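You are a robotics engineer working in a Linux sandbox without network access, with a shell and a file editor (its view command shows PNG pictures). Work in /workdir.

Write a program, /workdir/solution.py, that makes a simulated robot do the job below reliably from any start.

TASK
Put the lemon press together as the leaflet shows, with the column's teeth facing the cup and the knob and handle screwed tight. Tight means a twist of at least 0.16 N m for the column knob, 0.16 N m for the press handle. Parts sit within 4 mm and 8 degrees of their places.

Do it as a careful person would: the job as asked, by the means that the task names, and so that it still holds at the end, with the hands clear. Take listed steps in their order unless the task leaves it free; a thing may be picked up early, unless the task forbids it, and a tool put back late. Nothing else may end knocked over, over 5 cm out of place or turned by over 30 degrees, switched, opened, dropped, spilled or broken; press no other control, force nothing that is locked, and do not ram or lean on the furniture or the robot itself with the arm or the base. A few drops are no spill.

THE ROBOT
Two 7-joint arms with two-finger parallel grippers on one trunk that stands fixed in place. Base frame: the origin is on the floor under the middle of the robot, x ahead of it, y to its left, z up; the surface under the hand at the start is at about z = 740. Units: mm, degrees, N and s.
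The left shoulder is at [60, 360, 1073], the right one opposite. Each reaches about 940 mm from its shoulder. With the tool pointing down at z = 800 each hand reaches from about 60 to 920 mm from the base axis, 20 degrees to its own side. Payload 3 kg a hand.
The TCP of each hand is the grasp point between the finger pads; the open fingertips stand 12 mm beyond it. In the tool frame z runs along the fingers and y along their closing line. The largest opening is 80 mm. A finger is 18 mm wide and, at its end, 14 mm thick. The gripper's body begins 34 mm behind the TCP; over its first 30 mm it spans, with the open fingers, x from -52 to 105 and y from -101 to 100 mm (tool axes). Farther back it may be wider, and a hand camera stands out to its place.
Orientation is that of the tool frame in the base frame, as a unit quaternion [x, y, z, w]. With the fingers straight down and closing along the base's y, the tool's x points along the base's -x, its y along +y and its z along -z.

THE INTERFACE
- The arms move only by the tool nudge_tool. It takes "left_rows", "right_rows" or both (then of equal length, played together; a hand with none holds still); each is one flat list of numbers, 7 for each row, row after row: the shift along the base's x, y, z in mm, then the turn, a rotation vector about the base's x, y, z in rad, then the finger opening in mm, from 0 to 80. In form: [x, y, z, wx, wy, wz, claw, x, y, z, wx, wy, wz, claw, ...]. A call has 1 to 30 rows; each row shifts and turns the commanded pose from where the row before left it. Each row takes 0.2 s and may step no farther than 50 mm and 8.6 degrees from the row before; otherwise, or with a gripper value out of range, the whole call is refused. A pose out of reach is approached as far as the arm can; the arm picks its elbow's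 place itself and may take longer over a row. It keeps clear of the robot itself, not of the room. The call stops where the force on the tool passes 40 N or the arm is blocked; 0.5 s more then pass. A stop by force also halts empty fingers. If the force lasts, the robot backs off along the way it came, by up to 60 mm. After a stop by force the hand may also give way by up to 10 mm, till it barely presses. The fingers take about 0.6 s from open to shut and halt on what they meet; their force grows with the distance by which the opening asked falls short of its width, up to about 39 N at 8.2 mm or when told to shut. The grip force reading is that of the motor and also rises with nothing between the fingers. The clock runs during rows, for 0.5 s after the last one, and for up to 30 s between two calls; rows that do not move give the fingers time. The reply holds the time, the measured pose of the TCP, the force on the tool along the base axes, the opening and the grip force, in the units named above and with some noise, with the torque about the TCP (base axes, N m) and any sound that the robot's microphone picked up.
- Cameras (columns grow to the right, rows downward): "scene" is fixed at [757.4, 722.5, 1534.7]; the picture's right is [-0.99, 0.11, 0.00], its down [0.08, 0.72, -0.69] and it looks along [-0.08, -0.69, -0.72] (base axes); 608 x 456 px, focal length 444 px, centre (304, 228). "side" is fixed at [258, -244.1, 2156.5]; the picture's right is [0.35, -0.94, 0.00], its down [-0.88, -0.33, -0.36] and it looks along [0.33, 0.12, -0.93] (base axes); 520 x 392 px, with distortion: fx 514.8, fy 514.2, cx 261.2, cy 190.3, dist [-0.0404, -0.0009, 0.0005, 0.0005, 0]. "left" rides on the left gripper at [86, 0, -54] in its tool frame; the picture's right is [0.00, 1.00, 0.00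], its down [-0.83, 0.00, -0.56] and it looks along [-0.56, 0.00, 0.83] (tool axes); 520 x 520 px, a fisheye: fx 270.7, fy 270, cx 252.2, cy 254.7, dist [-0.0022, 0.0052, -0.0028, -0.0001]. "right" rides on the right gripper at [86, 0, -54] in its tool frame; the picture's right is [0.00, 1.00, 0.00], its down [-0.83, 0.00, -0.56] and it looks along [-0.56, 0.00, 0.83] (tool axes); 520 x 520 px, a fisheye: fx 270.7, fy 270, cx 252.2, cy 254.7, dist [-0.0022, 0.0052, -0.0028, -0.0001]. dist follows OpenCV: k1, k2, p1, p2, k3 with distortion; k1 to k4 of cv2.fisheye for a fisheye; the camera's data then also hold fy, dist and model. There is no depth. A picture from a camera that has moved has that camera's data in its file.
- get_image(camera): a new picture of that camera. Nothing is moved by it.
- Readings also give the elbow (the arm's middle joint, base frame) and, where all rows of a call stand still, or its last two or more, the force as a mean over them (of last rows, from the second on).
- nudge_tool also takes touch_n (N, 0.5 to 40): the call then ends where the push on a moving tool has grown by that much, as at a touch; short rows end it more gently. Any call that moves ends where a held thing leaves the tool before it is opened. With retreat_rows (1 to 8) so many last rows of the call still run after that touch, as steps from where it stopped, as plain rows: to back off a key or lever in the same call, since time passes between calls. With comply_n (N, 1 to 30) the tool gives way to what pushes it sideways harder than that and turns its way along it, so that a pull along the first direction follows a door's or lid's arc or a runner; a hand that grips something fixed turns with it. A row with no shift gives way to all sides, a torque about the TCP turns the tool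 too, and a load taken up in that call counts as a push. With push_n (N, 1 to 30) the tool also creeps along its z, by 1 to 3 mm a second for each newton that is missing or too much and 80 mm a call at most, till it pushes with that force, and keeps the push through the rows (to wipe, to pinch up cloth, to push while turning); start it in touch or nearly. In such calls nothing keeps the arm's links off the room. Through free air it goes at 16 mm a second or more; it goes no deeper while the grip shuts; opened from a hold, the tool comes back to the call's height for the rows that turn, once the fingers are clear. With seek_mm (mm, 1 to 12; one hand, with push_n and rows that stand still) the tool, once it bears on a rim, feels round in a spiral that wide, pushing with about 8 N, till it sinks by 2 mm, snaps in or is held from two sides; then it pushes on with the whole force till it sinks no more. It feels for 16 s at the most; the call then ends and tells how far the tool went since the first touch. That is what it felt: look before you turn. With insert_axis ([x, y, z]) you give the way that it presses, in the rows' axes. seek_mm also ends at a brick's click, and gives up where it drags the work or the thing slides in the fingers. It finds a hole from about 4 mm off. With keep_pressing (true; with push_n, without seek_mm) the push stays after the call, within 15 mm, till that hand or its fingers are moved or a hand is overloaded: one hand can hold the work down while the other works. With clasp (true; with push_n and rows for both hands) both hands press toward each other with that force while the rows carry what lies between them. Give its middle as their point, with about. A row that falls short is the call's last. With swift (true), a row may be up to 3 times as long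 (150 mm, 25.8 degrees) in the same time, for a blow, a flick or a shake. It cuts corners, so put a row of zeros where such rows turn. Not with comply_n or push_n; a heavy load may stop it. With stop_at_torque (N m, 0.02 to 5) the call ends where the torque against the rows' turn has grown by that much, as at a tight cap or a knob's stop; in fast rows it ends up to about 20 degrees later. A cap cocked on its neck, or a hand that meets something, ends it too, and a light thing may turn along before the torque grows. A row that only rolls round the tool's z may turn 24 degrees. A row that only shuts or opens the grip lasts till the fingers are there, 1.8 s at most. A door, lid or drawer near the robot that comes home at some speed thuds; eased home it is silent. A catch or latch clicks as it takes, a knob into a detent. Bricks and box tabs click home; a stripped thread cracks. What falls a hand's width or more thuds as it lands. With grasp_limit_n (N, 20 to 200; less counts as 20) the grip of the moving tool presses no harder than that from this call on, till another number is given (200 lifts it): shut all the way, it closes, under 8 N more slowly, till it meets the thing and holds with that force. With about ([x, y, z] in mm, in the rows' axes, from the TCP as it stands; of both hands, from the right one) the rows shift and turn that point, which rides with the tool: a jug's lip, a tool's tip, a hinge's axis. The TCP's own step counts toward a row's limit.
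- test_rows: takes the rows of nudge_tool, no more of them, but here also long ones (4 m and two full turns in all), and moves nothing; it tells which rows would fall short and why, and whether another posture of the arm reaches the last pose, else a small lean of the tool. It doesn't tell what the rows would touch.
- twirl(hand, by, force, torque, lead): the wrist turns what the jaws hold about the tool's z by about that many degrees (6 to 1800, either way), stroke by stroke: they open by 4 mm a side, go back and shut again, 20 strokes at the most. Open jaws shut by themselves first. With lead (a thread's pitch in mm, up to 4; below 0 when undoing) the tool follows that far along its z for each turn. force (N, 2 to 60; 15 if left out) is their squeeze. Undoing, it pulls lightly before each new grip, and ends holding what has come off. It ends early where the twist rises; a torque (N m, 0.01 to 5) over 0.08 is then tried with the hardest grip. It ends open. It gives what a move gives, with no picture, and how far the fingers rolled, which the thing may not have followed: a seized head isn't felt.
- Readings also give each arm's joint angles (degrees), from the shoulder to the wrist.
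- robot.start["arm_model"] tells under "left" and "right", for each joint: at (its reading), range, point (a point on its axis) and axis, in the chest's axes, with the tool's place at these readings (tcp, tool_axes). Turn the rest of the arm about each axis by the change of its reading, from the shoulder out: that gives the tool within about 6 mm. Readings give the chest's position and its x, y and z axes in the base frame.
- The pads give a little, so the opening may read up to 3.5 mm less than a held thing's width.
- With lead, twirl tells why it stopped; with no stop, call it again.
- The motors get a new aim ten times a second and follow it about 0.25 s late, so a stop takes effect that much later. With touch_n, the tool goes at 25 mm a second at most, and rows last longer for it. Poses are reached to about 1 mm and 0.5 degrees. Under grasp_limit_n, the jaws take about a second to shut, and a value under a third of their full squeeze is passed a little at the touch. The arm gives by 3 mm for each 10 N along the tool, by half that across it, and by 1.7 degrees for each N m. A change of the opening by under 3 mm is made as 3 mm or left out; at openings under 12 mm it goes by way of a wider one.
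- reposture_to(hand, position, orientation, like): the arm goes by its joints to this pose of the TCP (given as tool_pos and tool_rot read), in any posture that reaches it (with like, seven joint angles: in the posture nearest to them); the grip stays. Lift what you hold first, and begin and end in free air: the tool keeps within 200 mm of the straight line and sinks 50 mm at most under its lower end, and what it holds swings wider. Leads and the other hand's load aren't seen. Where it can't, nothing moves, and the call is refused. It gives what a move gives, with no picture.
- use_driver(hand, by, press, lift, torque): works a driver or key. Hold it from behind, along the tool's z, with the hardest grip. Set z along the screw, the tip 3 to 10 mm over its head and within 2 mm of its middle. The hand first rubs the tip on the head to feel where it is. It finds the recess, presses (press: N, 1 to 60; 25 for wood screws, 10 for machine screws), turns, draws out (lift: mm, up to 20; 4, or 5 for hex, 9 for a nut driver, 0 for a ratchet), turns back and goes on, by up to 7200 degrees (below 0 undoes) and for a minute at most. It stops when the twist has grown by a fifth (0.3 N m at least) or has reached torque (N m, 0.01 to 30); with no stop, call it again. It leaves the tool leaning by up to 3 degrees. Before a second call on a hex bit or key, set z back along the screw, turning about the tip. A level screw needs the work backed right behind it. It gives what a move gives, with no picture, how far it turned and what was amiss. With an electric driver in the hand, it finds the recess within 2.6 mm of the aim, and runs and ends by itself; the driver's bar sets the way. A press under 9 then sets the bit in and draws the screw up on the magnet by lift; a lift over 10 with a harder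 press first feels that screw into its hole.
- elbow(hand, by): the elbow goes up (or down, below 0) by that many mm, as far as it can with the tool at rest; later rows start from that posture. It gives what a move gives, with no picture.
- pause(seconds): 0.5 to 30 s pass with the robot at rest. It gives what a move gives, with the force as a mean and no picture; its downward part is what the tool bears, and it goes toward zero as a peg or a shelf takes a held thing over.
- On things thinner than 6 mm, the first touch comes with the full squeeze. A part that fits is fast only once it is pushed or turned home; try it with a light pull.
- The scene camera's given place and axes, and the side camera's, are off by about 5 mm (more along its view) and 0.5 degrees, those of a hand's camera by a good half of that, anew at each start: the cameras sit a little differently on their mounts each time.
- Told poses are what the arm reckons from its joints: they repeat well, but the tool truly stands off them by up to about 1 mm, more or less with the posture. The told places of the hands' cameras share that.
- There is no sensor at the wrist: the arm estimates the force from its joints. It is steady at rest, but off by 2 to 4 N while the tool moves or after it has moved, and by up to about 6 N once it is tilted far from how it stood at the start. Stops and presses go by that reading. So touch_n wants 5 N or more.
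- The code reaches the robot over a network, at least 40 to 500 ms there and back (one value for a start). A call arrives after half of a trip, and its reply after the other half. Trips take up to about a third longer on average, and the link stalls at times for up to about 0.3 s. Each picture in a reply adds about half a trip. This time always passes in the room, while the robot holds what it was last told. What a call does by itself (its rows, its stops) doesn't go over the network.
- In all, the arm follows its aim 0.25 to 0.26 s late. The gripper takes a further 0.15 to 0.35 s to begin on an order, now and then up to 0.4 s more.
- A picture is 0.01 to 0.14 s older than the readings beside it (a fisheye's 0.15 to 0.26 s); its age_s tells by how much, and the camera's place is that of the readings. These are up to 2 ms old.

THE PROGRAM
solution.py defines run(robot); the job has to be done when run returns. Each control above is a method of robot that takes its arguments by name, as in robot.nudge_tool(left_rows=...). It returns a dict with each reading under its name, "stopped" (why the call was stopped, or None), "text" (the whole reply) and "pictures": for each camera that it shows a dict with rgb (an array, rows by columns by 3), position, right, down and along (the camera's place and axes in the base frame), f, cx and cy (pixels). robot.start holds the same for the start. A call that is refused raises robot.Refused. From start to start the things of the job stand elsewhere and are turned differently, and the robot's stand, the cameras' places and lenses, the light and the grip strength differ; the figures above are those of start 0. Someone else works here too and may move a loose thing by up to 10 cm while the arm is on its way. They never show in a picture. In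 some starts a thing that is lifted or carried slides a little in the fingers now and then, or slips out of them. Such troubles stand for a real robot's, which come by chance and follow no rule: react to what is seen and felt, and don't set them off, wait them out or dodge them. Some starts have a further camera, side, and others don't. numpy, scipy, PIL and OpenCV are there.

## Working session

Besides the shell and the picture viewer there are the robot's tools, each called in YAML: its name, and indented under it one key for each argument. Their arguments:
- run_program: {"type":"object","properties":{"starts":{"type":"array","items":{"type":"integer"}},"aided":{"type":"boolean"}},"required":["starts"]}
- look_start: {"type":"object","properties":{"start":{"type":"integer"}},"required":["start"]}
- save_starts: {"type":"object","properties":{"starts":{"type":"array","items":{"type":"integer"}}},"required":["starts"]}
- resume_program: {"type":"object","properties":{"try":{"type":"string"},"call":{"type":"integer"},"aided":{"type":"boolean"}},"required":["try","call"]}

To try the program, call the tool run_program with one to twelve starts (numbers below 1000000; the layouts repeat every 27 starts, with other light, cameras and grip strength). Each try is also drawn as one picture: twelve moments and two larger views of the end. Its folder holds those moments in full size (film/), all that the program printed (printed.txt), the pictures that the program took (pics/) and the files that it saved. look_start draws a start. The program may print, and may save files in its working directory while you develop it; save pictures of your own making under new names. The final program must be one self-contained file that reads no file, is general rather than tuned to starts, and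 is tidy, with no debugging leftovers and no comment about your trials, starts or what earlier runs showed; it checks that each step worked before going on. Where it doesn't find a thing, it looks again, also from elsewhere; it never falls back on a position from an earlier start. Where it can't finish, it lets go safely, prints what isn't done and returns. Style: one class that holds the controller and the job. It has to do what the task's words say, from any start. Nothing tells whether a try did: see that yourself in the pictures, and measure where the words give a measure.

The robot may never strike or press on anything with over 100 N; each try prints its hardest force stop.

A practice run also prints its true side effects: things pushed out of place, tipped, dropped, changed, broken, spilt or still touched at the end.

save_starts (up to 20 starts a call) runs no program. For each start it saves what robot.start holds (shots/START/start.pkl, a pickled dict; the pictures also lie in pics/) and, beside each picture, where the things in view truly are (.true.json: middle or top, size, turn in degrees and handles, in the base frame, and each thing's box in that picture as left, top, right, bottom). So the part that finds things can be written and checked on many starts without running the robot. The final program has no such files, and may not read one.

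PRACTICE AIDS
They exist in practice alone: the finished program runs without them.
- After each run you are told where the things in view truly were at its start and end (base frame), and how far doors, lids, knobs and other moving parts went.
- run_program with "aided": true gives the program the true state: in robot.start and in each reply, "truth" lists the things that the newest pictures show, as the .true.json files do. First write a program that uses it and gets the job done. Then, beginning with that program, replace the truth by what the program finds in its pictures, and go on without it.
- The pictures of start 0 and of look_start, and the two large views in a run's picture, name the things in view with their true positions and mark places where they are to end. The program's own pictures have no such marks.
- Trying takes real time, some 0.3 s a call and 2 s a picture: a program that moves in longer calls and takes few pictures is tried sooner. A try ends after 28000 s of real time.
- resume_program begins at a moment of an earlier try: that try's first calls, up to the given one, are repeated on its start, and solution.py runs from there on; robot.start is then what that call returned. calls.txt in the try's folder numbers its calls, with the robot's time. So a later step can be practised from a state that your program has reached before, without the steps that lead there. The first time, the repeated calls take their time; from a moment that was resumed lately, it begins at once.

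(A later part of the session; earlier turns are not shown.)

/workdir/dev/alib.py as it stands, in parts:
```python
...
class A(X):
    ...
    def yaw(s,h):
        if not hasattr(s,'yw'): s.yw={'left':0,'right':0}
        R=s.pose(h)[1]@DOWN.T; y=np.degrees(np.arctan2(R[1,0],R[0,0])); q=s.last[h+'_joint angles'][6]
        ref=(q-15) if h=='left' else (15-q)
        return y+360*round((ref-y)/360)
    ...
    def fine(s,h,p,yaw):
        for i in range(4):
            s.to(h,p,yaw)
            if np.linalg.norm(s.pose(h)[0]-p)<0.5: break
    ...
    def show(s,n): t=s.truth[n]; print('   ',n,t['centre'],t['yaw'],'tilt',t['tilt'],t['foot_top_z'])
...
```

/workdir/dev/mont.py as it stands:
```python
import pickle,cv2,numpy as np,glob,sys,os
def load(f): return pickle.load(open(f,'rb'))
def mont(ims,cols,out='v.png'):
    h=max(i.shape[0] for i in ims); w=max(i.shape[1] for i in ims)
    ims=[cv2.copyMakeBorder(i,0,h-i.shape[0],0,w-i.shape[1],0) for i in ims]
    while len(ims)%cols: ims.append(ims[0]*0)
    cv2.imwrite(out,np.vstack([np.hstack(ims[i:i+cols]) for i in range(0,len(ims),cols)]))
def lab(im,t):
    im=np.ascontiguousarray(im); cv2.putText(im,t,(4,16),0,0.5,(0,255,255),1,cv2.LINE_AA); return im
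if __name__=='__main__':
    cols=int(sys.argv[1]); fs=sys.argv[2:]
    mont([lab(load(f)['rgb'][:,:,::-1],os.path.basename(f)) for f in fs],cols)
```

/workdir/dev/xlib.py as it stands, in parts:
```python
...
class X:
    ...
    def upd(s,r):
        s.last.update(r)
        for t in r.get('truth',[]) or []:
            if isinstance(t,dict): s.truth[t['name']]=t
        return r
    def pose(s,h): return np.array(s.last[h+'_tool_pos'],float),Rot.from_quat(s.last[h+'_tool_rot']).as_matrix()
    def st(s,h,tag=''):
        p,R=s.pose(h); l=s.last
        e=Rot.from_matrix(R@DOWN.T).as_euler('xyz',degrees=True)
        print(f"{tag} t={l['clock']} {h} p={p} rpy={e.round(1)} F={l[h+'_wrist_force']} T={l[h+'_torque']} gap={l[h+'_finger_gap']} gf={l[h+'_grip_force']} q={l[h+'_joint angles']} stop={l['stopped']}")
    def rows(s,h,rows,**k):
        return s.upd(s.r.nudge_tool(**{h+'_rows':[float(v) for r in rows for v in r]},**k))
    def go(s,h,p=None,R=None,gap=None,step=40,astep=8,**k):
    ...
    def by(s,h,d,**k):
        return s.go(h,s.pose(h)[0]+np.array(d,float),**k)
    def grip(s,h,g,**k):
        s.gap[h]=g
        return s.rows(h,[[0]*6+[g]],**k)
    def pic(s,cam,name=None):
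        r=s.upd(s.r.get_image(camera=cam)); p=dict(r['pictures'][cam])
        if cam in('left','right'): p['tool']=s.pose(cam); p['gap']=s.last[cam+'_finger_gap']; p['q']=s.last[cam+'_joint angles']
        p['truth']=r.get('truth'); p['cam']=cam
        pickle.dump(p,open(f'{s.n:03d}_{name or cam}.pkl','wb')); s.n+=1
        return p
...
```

resume_program:
  try: "011_start3"
  call: 262
  aided: true

```text
start 3: the program ran to its end; ended at 618 s after 42 calls; force stops 0; side effects: press lever is still touched; picture: runs/012_start3/film.png
truly, at the start (base frame, mm): press foot middle [709.0, 59.0, 776.0], turned -106.0 degrees; juice cup middle [658.0, 459.0, 766.0], turned 132.0 degrees; toothed column middle [802.0, 340.0, 847.0], turned 22.0 degrees; ring arm middle [623.0, 293.0, 753.0], turned 25.0 degrees; juice funnel middle [719.0, -317.0, 764.0], turned -50.0 degrees; strainer cone middle [779.0, -137.0, 758.0], turned -138.0 degrees; return spring middle [826.0, 180.0, 758.0], turned -72.0 degrees; press head middle [656.0, -149.0, 763.0], turned 168.0 degrees; column knob middle [613.0, -265.0, 750.0], turned 5.0 degrees; press handle middle [830.0, 271.0, 833.0], turned -68.0 degrees; drying block middle [815.0, 308.0, 764.0], turned -68.0 degrees; press leaflet middle [966.0, -229.0, 873.0], turned -89.0 degrees
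truly, at the end (base frame, mm): press foot middle [665.0, 20.0, 776.0], turned -90.0 degrees; juice cup middle [641.0, 20.0, 778.0], turned 132.0 degrees; toothed column middle [710.0, 20.0, 853.0], turned -92.0 degrees; ring arm middle [661.0, 21.0, 848.0], turned -92.0 degrees; juice funnel middle [640.0, 10.0, 836.0], turned -92.0 degrees; strainer cone middle [640.0, 20.0, 867.0], turned -140.0 degrees; return spring middle [710.0, 20.0, 880.0], turned -152.0 degrees; press head middle [667.0, 11.0, 920.0], turned -92.0 degrees; column knob middle [710.0, 19.0, 952.0], turned 6.0 degrees; press handle middle [709.0, -21.0, 1008.0], turned -68.0 degrees; press leaflet middle [966.0, -229.0, 873.0], turned -89.0 degrees
 right p=[708.6  20.4 954.6] rpy=[  0.9  -1.3 -16. ] F=[-0.8, -0.5, 0.3] T=[0.05, -0.42, 0.15] gap=28.3 gf=39.1 q=[30.2, 43.0, 0.4, 72.2, -0.7, 63.3, 46.8] stop=None
    ["right joints allow a turn about the tool's z of: [80.0, -270.0]"]
turn t=576.6 right p=[708.4  20.3 954.6] rpy=[  1.   -1.3 -18. ] F=[1.5, 2.4, 1.2] T=[-0.18, -0.49, 0.34] gap=28.3 gf=39.1 q=[30.4, 42.8, 0.1, 72.5, -0.4, 63.1, 48.6] stop=None
    ["right joints allow a turn about the tool's z of: [80.0, -280.0]"]
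turn t=578.0 right p=[708.7  20.5 954.6] rpy=[  0.8  -1.4 -19.8] F=[2.3, 3.2, 1.2] T=[-0.09, -0.23, 0.15] gap=28.3 gf=39.0 q=[30.7, 43.1, -0.3, 72.0, -0.4, 63.5, 50.5] stop=None
    ["right joints allow a turn about the tool's z of: [80.0, -280.0]"]
open t=579.3 right p=[707.7  20.  954.8] rpy=[  0.8  -1.3 -20.4] F=[0.9, 0.6, 1.5] T=[-0.13, -0.17, -0.13] gap=45.5 gf=0.0 q=[30.8, 42.8, -0.4, 72.4, -0.3, 63.4, 51.0] stop=None
    column knob [710.0, 19.0, 952.0] 6.0 tilt 0 [942.0, 962.0]
    []
    column knob [710.0, 19.0, 952.0] 6.0 tilt 0 [942.0, 962.0]
at press handle t=595.9 left p=[830.1 270.9 875.1] rpy=[ 0.5 -0.   0.2] F=[-0.1, 0.1, 0.4] T=[0.05, -0.03, 0.14] gap=45.1 gf=0.1 q=[5.0, 55.7, 2.7, 61.3, -3.0, 63.1, 8.1] stop=None
grip t=597.6 left p=[830. 271. 875.] rpy=[ 0.3 -0.   0.2] F=[0.0, 0.0, 0.4] T=[0.05, -0.05, 0.13] gap=25.2 gf=39.3 q=[5.0, 55.7, 2.7, 61.4, -3.0, 63.1, 8.1] stop=None
lifted t=601.5 left p=[829.9 270.7 920. ] rpy=[ 0.3 -0.   0.2] F=[-0.9, 0.0, -1.5] T=[0.08, -0.16, 0.02] gap=25.2 gf=38.8 q=[5.1, 52.7, 2.8, 60.1, -2.9, 67.4, 8.1] stop=None
    press handle [830.0, 271.0, 878.0] -68.0 tilt 0 [821.0, 936.0]
hover t=609.6 left p=[ 709.   -20.5 1052.3] rpy=[ 0.1 -0.1 -0.1] F=[-0.5, -1.4, -1.3] T=[0.19, 0.07, 0.0] gap=25.2 gf=38.9 q=[28.1, 41.6, 3.9, 59.8, -2.8, 78.6, 31.4] stop=None
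    press handle [709.0, -21.0, 1011.0] -68.0 tilt 0 [953.0, 1068.0]
side_handle t=614.7 right p=[ 709.3  -78.1 1001. ] rpy=[ -0.5 -56.   90.6] F=[-1.3, -1.3, -0.5] T=[-0.1, -0.2, 0.11] gap=80.1 gf=0.0 q=[20.4, 29.6, -9.1, 96.6, 70.8, 64.2, -117.5] stop=None
down t=617.4 left p=[ 709.1  -20.6 1049.6] rpy=[-0.7 -0.3 -0.2] F=[-1.2, 0.3, 0.2] T=[-0.07, -0.15, -0.05] gap=25.2 gf=39.0 q=[27.7, 41.1, 4.1, 61.3, -2.3, 77.1, 31.2] stop=stopped in row 9 (left hand): the force on the tool changed by as much as was asked (hand on the other arm); the commanded pose now lies on the row's line, as far along as the tool got
    press handle [709.0, -21.0, 1008.0] -68.0 tilt 1 [950.0, 1066.0]
```

```bash
cd /workdir && head -22 runs/012_start3/printed.txt | cut -c1-330; python3 dev/mont.py 3 runs/012_start3/00[3-9]*.pkl runs/012_start3/01*.pkl
```

```text
    ['fingers rolled: 85.0', 'strokes: 3', 'stopped: the twist at the wrist rose to the torque asked for']
twirl t=567.8 right p=[708.2  20.3 954.7] rpy=[ 0.6 -1.5 -8.5] F=[0.2, 2.2, 0.4] T=[-0.27, -0.33, 0.12] gap=44.8 gf=0.0 q=[29.4, 43.0, 1.6, 72.2, -1.7, 63.4, 39.8] stop=the twist at the wrist rose to the torque asked for
    column knob [710.0, 19.0, 952.0] 17.0 tilt 0 [942.0, 962.0]
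shut t=569.2 right p=[708.1  20.3 954.7] rpy=[ 0.6 -1.5 -8.5] F=[-0.2, 2.2, 0.4] T=[-0.25, -0.35, 0.07] gap=28.3 gf=38.9 q=[29.4, 42.9, 1.6, 72.2, -1.7, 63.4, 39.8] stop=None
turn t=570.7 right p=[708.4  20.1 954.7] rpy=[  0.6  -1.3 -10.1] F=[-0.1, 0.8, 0.9] T=[-0.05, -0.3, 0.22] gap=28.3 gf=38.7 q=[29.5, 43.0, 1.4, 72.2, -1.5, 63.5, 41.3] stop=None
    ["right joints allow a turn about the tool's z of: [90.0, -270.0]"]
turn t=572.1 right p=[708.6  20.3 954.7] rpy=[  0.7  -1.3 -11.9] F=[-1.0, 0.3, 1.1] T=[0.06, -0.34, 0.27] gap=28.3 gf=38.6 q=[29.7, 43.0, 1.1, 72.1, -1.2, 63.5, 43.0] stop=None
    ["right joints allow a turn about the tool's z of: [80.0, -270.0]"]
turn t=573.6 right p=[708.4  20.2 954.7] rpy=[  0.8  -1.3 -13.9] F=[1.6, 0.8, 1.0] T=[0.16, -0.25, 0.35] gap=28.3 gf=39.2 q=[30.0, 42.9, 0.7, 72.4, -0.9, 63.2, 44.8] stop=None
    ["right joints allow a turn about the tool's z of: [80.0, -270.0]"]
turn t=575.2 right p=[708.6  20.4 954.6] rpy=[  0.9  -1.3 -16. ] F=[-0.8, -0.5, 0.3] T=[0.05, -0.42, 0.15] gap=28.3 gf=39.1 q=[30.2, 43.0, 0.4, 72.2, -0.7, 63.3, 46.8] stop=None
    ["right joints allow a turn about the tool's z of: [80.0, -270.0]"]
turn t=576.6 right p=[708.4  20.3 954.6] rpy=[  1.   -1.3 -18. ] F=[1.5, 2.4, 1.2] T=[-0.18, -0.49, 0.34] gap=28.3 gf=39.1 q=[30.4, 42.8, 0.1, 72.5, -0.4, 63.1, 48.6] stop=None
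    ["right joints allow a turn about the tool's z of: [80.0, -280.0]"]
turn t=578.0 right p=[708.7  20.5 954.6] rpy=[  0.8  -1.4 -19.8] F=[2.3, 3.2, 1.2] T=[-0.09, -0.23, 0.15] gap=28.3 gf=39.0 q=[30.7, 43.1, -0.3, 72.0, -0.4, 63.5, 50.5] stop=None
    ["right joints allow a turn about the tool's z of: [80.0, -280.0]"]
open t=579.3 right p=[707.7  20.  954.8] rpy=[  0.8  -1.3 -20.4] F=[0.9, 0.6, 1.5] T=[-0.13, -0.17, -0.13] gap=45.5 gf=0.0 q=[30.8, 42.8, -0.4, 72.4, -0.3, 63.4, 51.0] stop=None
    column knob [710.0, 19.0, 952.0] 6.0 tilt 0 [942.0, 962.0]
    []
    column knob [710.0, 19.0, 952.0] 6.0 tilt 0 [942.0, 962.0]
at press handle t=595.9 left p=[830.1 270.9 875.1] rpy=[ 0.5 -0.   0.2] F=[-0.1, 0.1, 0.4] T=[0.05, -0.03, 0.14] gap=45.1 gf=0.1 q=[5.0, 55.7, 2.7, 61.3, -3.0, 63.1, 8.1] stop=None
grip t=597.6 left p=[830. 271. 875.] rpy=[ 0.3 -0.   0.2] F=[0.0, 0.0, 0.4] T=[0.05, -0.05, 0.13] gap=25.2 gf=39.3 q=[5.0, 55.7, 2.7, 61.4, -3.0, 63.1, 8.1] stop=None
```

View /workdir/v.png

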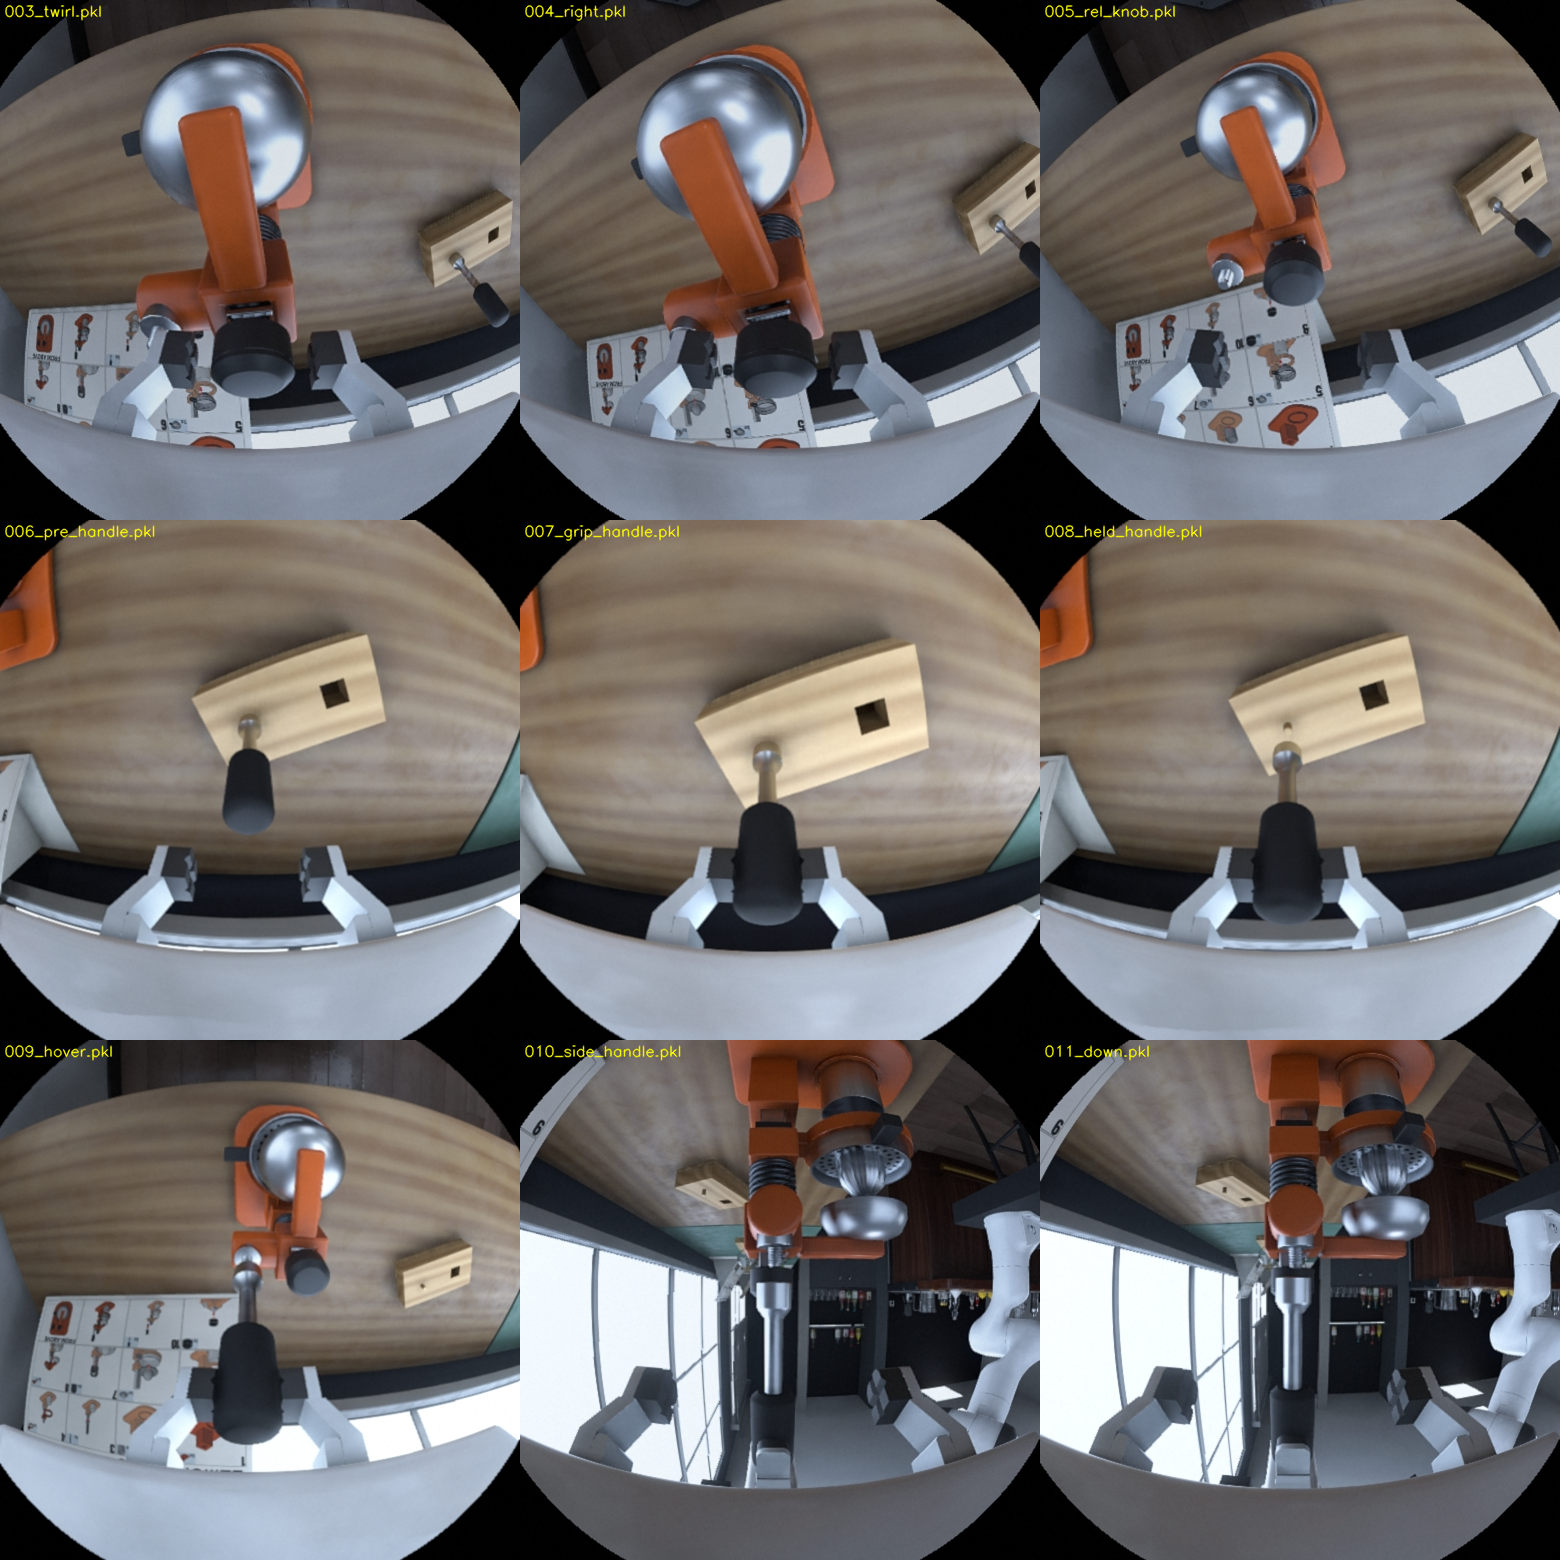

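```bash
cd /workdir && cat > dev/e8.py <<'EOF'
def snd(x): 
    l=[l for l in x.last['text'].split('\n') if not l.startswith(('left_','right_','chest','clock','left j','right j'))]
    if l: print('   ',l)
def run(robot):
    x=A(robot); T=x.truth
    n='column knob'
    x.grip('right',0); x.st('right','shut')
    for i in range(14):
        x.rows('right',[[0,0,0,0,0,-np.radians(2),0]]*4+[[0]*7]*3); l=x.last; print(i,round(x.yaw('right'),1),l['right_torque'],l['right_wrist_force'],l['right_tool_pos'],l['right_finger_gap'],l['stopped']); snd(x)
        if i%2: x.pic('right'); print([(k,T[k]['yaw']) for k in ('column knob','toothed column','press foot','press head') if k in T])
    x.grip('right',45); x.st('right','open'); x.pic('right'); x.show(n)
EOF
cat dev/xlib.py dev/alib.py dev/e8.py > solution.py; sed -n 255,272p runs/012_start3/calls.txt
```

```text
255 391.9 s nudge_tool
256 392.1 s get_image
257 456.6 s twirl
258 456.7 s get_image
259 519.8 s twirl
260 519.9 s get_image
261 550.7 s twirl
262 551.0 s get_image
263 551.2 s get_image
264 551.5 s get_image
265 551.7 s get_image
266 567.8 s twirl
267 567.9 s get_image
268 569.2 s nudge_tool
269 570.7 s nudge_tool
270 572.1 s nudge_tool
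271 573.6 s nudge_tool
272 575.2 s nudge_tool
```

resume_program:
  try: "012_start3"
  call: 267
  aided: true

```text
start 3: the program ran to its end; ended at 602 s after 24 calls; force stops 0; side effects: none; picture: runs/013_start3/film.png
truly, at the start (base frame, mm): press foot middle [709.0, 59.0, 776.0], turned -106.0 degrees; juice cup middle [658.0, 459.0, 766.0], turned 132.0 degrees; toothed column middle [802.0, 340.0, 847.0], turned 22.0 degrees; ring arm middle [623.0, 293.0, 753.0], turned 25.0 degrees; juice funnel middle [719.0, -317.0, 764.0], turned -50.0 degrees; strainer cone middle [779.0, -137.0, 758.0], turned -138.0 degrees; return spring middle [826.0, 180.0, 758.0], turned -72.0 degrees; press head middle [656.0, -149.0, 763.0], turned 168.0 degrees; column knob middle [613.0, -265.0, 750.0], turned 5.0 degrees; press handle middle [830.0, 271.0, 833.0], turned -68.0 degrees; drying block middle [815.0, 308.0, 764.0], turned -68.0 degrees; press leaflet middle [966.0, -229.0, 873.0], turned -89.0 degrees
truly, at the end (base frame, mm): press foot middle [666.0, 20.0, 776.0], turned -91.0 degrees; juice cup middle [641.0, 20.0, 778.0], turned 132.0 degrees; toothed column middle [710.0, 19.0, 853.0], turned -91.0 degrees; ring arm middle [661.0, 20.0, 848.0], turned -91.0 degrees; juice funnel middle [640.0, 8.0, 836.0], turned -91.0 degrees; strainer cone middle [639.0, 19.0, 867.0], turned -140.0 degrees; return spring middle [710.0, 19.0, 880.0], turned -152.0 degrees; press head middle [667.0, 10.0, 920.0], turned -91.0 degrees; column knob middle [709.0, 19.0, 952.0], turned 5.0 degrees; press handle middle [830.0, 271.0, 833.0], turned -68.0 degrees; drying block middle [815.0, 308.0, 764.0], turned -68.0 degrees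; press leaflet middle [966.0, -229.0, 873.0], turned -89.0 degrees
shut t=569.3 right p=[708.   20.2 954.8] rpy=[ 0.6 -1.3 -8.5] F=[-0.1, 2.2, 0.4] T=[-0.26, -0.32, 0.06] gap=28.3 gf=39.2 q=[29.4, 42.9, 1.6, 72.2, -1.7, 63.4, 39.8] stop=None
0 -16.1 [-0.18, -0.21, 0.25] [1.4, 3.0, 1.8] [708.6, 20.3, 954.8] 28.3 None
1 -23.7 [-0.03, -0.11, 0.56] [3.6, 1.7, 0.9] [708.5, 20.4, 954.7] 28.3 None
[('column knob', 4.0), ('toothed column', -92.0), ('press foot', -90.0), ('press head', -92.0)]
2 -31.2 [-0.19, -0.17, 0.51] [1.5, 4.5, 0.1] [708.0, 21.6, 954.7] 29.0 None
3 -39.5 [-0.12, -0.23, 0.41] [1.0, 5.0, 1.8] [708.0, 21.8, 954.8] 29.4 None
[('column knob', 4.0), ('toothed column', -92.0), ('press foot', -90.0), ('press head', -92.0)]
4 -47.7 [-0.09, -0.25, 0.38] [2.2, 4.0, 2.0] [708.0, 21.7, 954.8] 29.0 None
5 -55.8 [0.04, -0.23, 0.32] [1.1, 2.9, 0.0] [708.2, 20.5, 954.9] 28.7 None
[('column knob', 5.0), ('toothed column', -91.0), ('press foot', -90.0), ('press head', -91.0)]
6 -63.1 [-0.2, -0.02, 0.58] [4.4, 4.3, 2.1] [708.3, 21.9, 954.9] 28.3 None
7 -71.8 [-0.14, -0.35, 0.54] [3.0, 3.0, 0.8] [709.0, 21.0, 955.1] 28.7 None
[('column knob', 4.0), ('toothed column', -92.0), ('press foot', -90.0), ('press head', -92.0)]
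8 -79.6 [-0.28, -0.23, 0.41] [5.0, 3.4, 0.5] [709.1, 20.0, 955.1] 29.0 None
9 -87.8 [-0.22, -0.22, 0.5] [4.5, 2.1, 1.6] [709.1, 19.6, 955.1] 29.4 None
[('column knob', 4.0), ('toothed column', -92.0), ('press foot', -90.0), ('press head', -92.0)]
10 -96.1 [-0.25, -0.14, 0.3] [3.0, 0.2, 0.9] [709.0, 19.7, 955.0] 29.0 None
11 -104.2 [-0.21, -0.39, 0.35] [2.5, 0.2, 1.4] [708.6, 19.9, 955.0] 28.0 None
[('column knob', 5.0), ('toothed column', -91.0), ('press foot', -90.0), ('press head', -91.0)]
12 -111.9 [-0.32, 0.03, 0.36] [4.5, -0.3, 2.1] [709.0, 19.3, 955.0] 28.3 None
13 -113.7 [-0.16, -0.14, 0.36] [3.0, -3.2, 3.5] [708.7, 18.7, 955.1] 28.3 None
[('column knob', 5.0), ('toothed column', -91.0), ('press foot', -91.0), ('press head', -91.0)]
open t=601.3 right p=[708.7  18.9 955.2] rpy=[   0.7   -1.6 -113.5] F=[0.1, -0.6, 2.2] T=[-0.1, -0.11, 0.03] gap=44.4 gf=0.1 q=[68.8, 86.9, -98.7, 63.7, 89.2, 99.3, 118.0] stop=None
    column knob [709.0, 19.0, 952.0] 5.0 tilt 1 [942.0, 962.0]
```

```bash
cd /workdir && sed -n 272,310p runs/012_start3/calls.txt | tr '\n' ';'; cat > dev/e8.py <<'EOF'
def snd(x): 
    l=[l for l in x.last['text'].split('\n') if not l.startswith(('left_','right_','chest','clock','left j','right j'))]
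    if l: print('   ',l)
def run(robot):
    x=A(robot); T=x.truth; n='press handle'
    x.gap['left']=0
    x.pic('left'); x.show(n); x.show('press head')
    for dx,dy in [(3,0),(2,0),(1,0),(0,0),(-1,0),(-2,0),(-3,0),(0,3),(0,2),(0,1),(0,-1),(0,-2),(0,-3),(0,0)]:
        x.go('left',[*x.pose('left')[0][:2],1048]); x.fine('left',np.array([708.5+dx,-20.5+dy,1048]),0); p0=x.pose('left')[0]
        x.by('left',[0,0,-12],step=1,touch_n=6); l=x.last; x.pic('left'); t=T[n]
        print(dx,dy,p0,l['left_tool_pos'],l['left_wrist_force'],t['centre'],t['tilt'],t['foot_top_z'],T['press head']['centre'],T['press head']['foot_top_z'])
EOF
cat dev/xlib.py dev/alib.py dev/e8.py > solution.py
```

```text
272 575.2 s nudge_tool;273 576.6 s nudge_tool;274 578.0 s nudge_tool;275 579.3 s nudge_tool;276 579.5 s get_image;277 580.6 s nudge_tool;278 582.6 s nudge_tool;279 582.8 s get_image;280 584.3 s nudge_tool;281 585.1 s nudge_tool;282 588.1 s nudge_tool;283 589.0 s nudge_tool;284 591.5 s nudge_tool;285 593.0 s nudge_tool;286 593.1 s get_image;287 595.9 s nudge_tool;288 597.6 s nudge_tool;289 597.8 s get_image;290 600.3 s nudge_tool;291 601.5 s pause;292 601.7 s get_image;293 604.0 s nudge_tool;294 606.2 s nudge_tool;295 607.0 s nudge_tool;296 607.9 s nudge_tool;297 608.7 s nudge_tool;298 609.6 s nudge_tool;299 609.7 s get_image;300 611.4 s nudge_tool;301 614.7 s nudge_tool;302 614.8 s get_image;303 617.4 s nudge_tool;304 617.6 s get_image;
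```

resume_program:
  try: "012_start3"
  call: 299
  aided: true

```text
start 3: the program ran to its end; ended at 698 s after 81 calls; force stops 0; side effects: press lever is still touched; picture: runs/014_start3/film.png
truly, at the start (base frame, mm): press foot middle [709.0, 59.0, 776.0], turned -106.0 degrees; juice cup middle [658.0, 459.0, 766.0], turned 132.0 degrees; toothed column middle [802.0, 340.0, 847.0], turned 22.0 degrees; ring arm middle [623.0, 293.0, 753.0], turned 25.0 degrees; juice funnel middle [719.0, -317.0, 764.0], turned -50.0 degrees; strainer cone middle [779.0, -137.0, 758.0], turned -138.0 degrees; return spring middle [826.0, 180.0, 758.0], turned -72.0 degrees; press head middle [656.0, -149.0, 763.0], turned 168.0 degrees; column knob middle [613.0, -265.0, 750.0], turned 5.0 degrees; press handle middle [830.0, 271.0, 833.0], turned -68.0 degrees; drying block middle [815.0, 308.0, 764.0], turned -68.0 degrees; press leaflet middle [966.0, -229.0, 873.0], turned -89.0 degrees
truly, at the end (base frame, mm): press foot middle [665.0, 20.0, 776.0], turned -90.0 degrees; juice cup middle [641.0, 20.0, 778.0], turned 133.0 degrees; toothed column middle [710.0, 19.0, 853.0], turned -90.0 degrees; ring arm middle [661.0, 20.0, 848.0], turned -90.0 degrees; juice funnel middle [640.0, 8.0, 836.0], turned -91.0 degrees; strainer cone middle [640.0, 19.0, 867.0], turned -139.0 degrees; return spring middle [710.0, 20.0, 880.0], turned -151.0 degrees; press head middle [666.0, 9.0, 920.0], turned -90.0 degrees; column knob middle [709.0, 18.0, 952.0], turned 8.0 degrees; press handle middle [709.0, -21.0, 1002.0], turned -67.0 degrees; press leaflet middle [966.0, -229.0, 873.0], turned -89.0 degrees; drying block middle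 [815.0, 308.0, 764.0], turned -68.0 degrees
    press handle [709.0, -21.0, 1011.0] -68.0 tilt 0 [953.0, 1068.0]
    press head [667.0, 11.0, 920.0] -92.0 tilt 2 [895.0, 946.0]
3 0 [ 711.8  -19.8 1048.3] [712.2, -20.5, 1044.1] [-1.0, -0.2, 0.5] [712.0, -21.0, 1002.0] 0 [945.0, 1060.0] [667.0, 10.0, 920.0] [894.0, 946.0]
2 0 [ 710.5  -20.4 1048.1] [710.9, -20.9, 1043.8] [-0.8, -0.4, 0.5] [711.0, -21.0, 1002.0] 0 [944.0, 1060.0] [667.0, 9.0, 920.0] [894.0, 946.0]
1 0 [ 709.1  -20.6 1048.1] [708.9, -20.7, 1042.1] [-1.4, -0.2, 0.3] [709.0, -21.0, 1000.0] 0 [943.0, 1058.0] [667.0, 9.0, 920.0] [894.0, 946.0]
0 0 [ 708.9  -20.5 1048. ] [708.6, -20.7, 1038.5] [-0.4, 0.0, 2.2] [709.0, -21.0, 997.0] 1 [939.0, 1054.0] [668.0, 11.0, 921.0] [896.0, 945.0]
-1 0 [ 707.1  -20.6 1047.6] [707.7, -20.8, 1038.3] [-1.5, -0.7, 2.9] [709.0, -21.0, 997.0] 1 [939.0, 1054.0] [668.0, 11.0, 921.0] [896.0, 945.0]
-2 0 [ 707.2  -20.4 1047.6] [707.2, -20.8, 1038.3] [-2.1, -1.1, 3.3] [708.0, -21.0, 996.0] 1 [939.0, 1054.0] [667.0, 11.0, 920.0] [896.0, 945.0]
-3 0 [ 705.1  -20.6 1048.3] [705.5, -20.9, 1038.5] [-1.4, -0.6, 3.3] [707.0, -21.0, 997.0] 2 [939.0, 1055.0] [667.0, 11.0, 920.0] [895.0, 946.0]
0 3 [ 708.6  -17.8 1048.1] [708.7, -18.5, 1043.8] [-0.3, -0.4, 0.5] [710.0, -19.0, 1002.0] 1 [944.0, 1060.0] [666.0, 9.0, 920.0] [894.0, 946.0]
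0 2 [ 709.   -18.5 1047.4] [708.9, -18.5, 1043.7] [0.2, -0.7, 0.5] [710.0, -19.0, 1002.0] 1 [944.0, 1060.0] [666.0, 9.0, 920.0] [893.0, 946.0]
0 1 [ 708.3  -19.1 1048.4] [708.1, -19.3, 1043.7] [0.6, 0.1, 1.6] [709.0, -20.0, 1002.0] 2 [944.0, 1060.0] [666.0, 9.0, 920.0] [893.0, 946.0]
0 -1 [ 708.6  -21.8 1048.2] [708.8, -21.9, 1043.6] [0.2, 1.1, 0.4] [710.0, -22.0, 1002.0] 1 [944.0, 1060.0] [666.0, 9.0, 920.0] [893.0, 947.0]
0 -2 [ 709.1  -21.8 1047.8] [709.1, -21.6, 1043.8] [-0.1, 1.2, 1.5] [710.0, -22.0, 1002.0] 2 [944.0, 1060.0] [666.0, 9.0, 920.0] [893.0, 947.0]
0 -3 [ 708.5  -23.9 1048.1] [708.7, -24.1, 1043.6] [0.1, 0.7, 1.0] [710.0, -25.0, 1002.0] 1 [944.0, 1060.0] [666.0, 9.0, 920.0] [893.0, 947.0]
0 0 [ 709.   -20.  1047.9] [708.2, -20.7, 1043.6] [-1.3, 0.1, 1.0] [709.0, -21.0, 1002.0] 1 [944.0, 1060.0] [666.0, 9.0, 920.0] [893.0, 947.0]
```

```bash
cd /workdir && cat > dev/e9.py <<'EOF'
def both(x,pl,pr,gap=80):
    dl=np.array(pl)-x.pose('left')[0]; dr=np.array(pr)-x.pose('right')[0]
    n=math.ceil(max(np.linalg.norm(dl),np.linalg.norm(dr))/45)
    x.upd(x.r.nudge_tool(left_rows=([*(dl/n),0,0,0,gap]*n+[0,0,0,0,0,0,gap]),right_rows=([*(dr/n),0,0,0,gap]*n+[0,0,0,0,0,0,gap])))
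    x.pic('left'); x.pic('right')
def run(robot):
    x=X(robot); print(x.pose('left')[0],x.pose('right')[0])
    pickle.dump(robot.start,open('start.pkl','wb'))
    both(x,[640,110,1040],[640,-430,1040])
    both(x,[790,250,1040],[770,-260,1040],50)
    both(x,[640,470,1040],[640,-70,1040],20)
    both(x,[560,290,1040],[560,-250,1040])
EOF
cat dev/xlib.py dev/e9.py > solution.py
```

```text
(no output)
```

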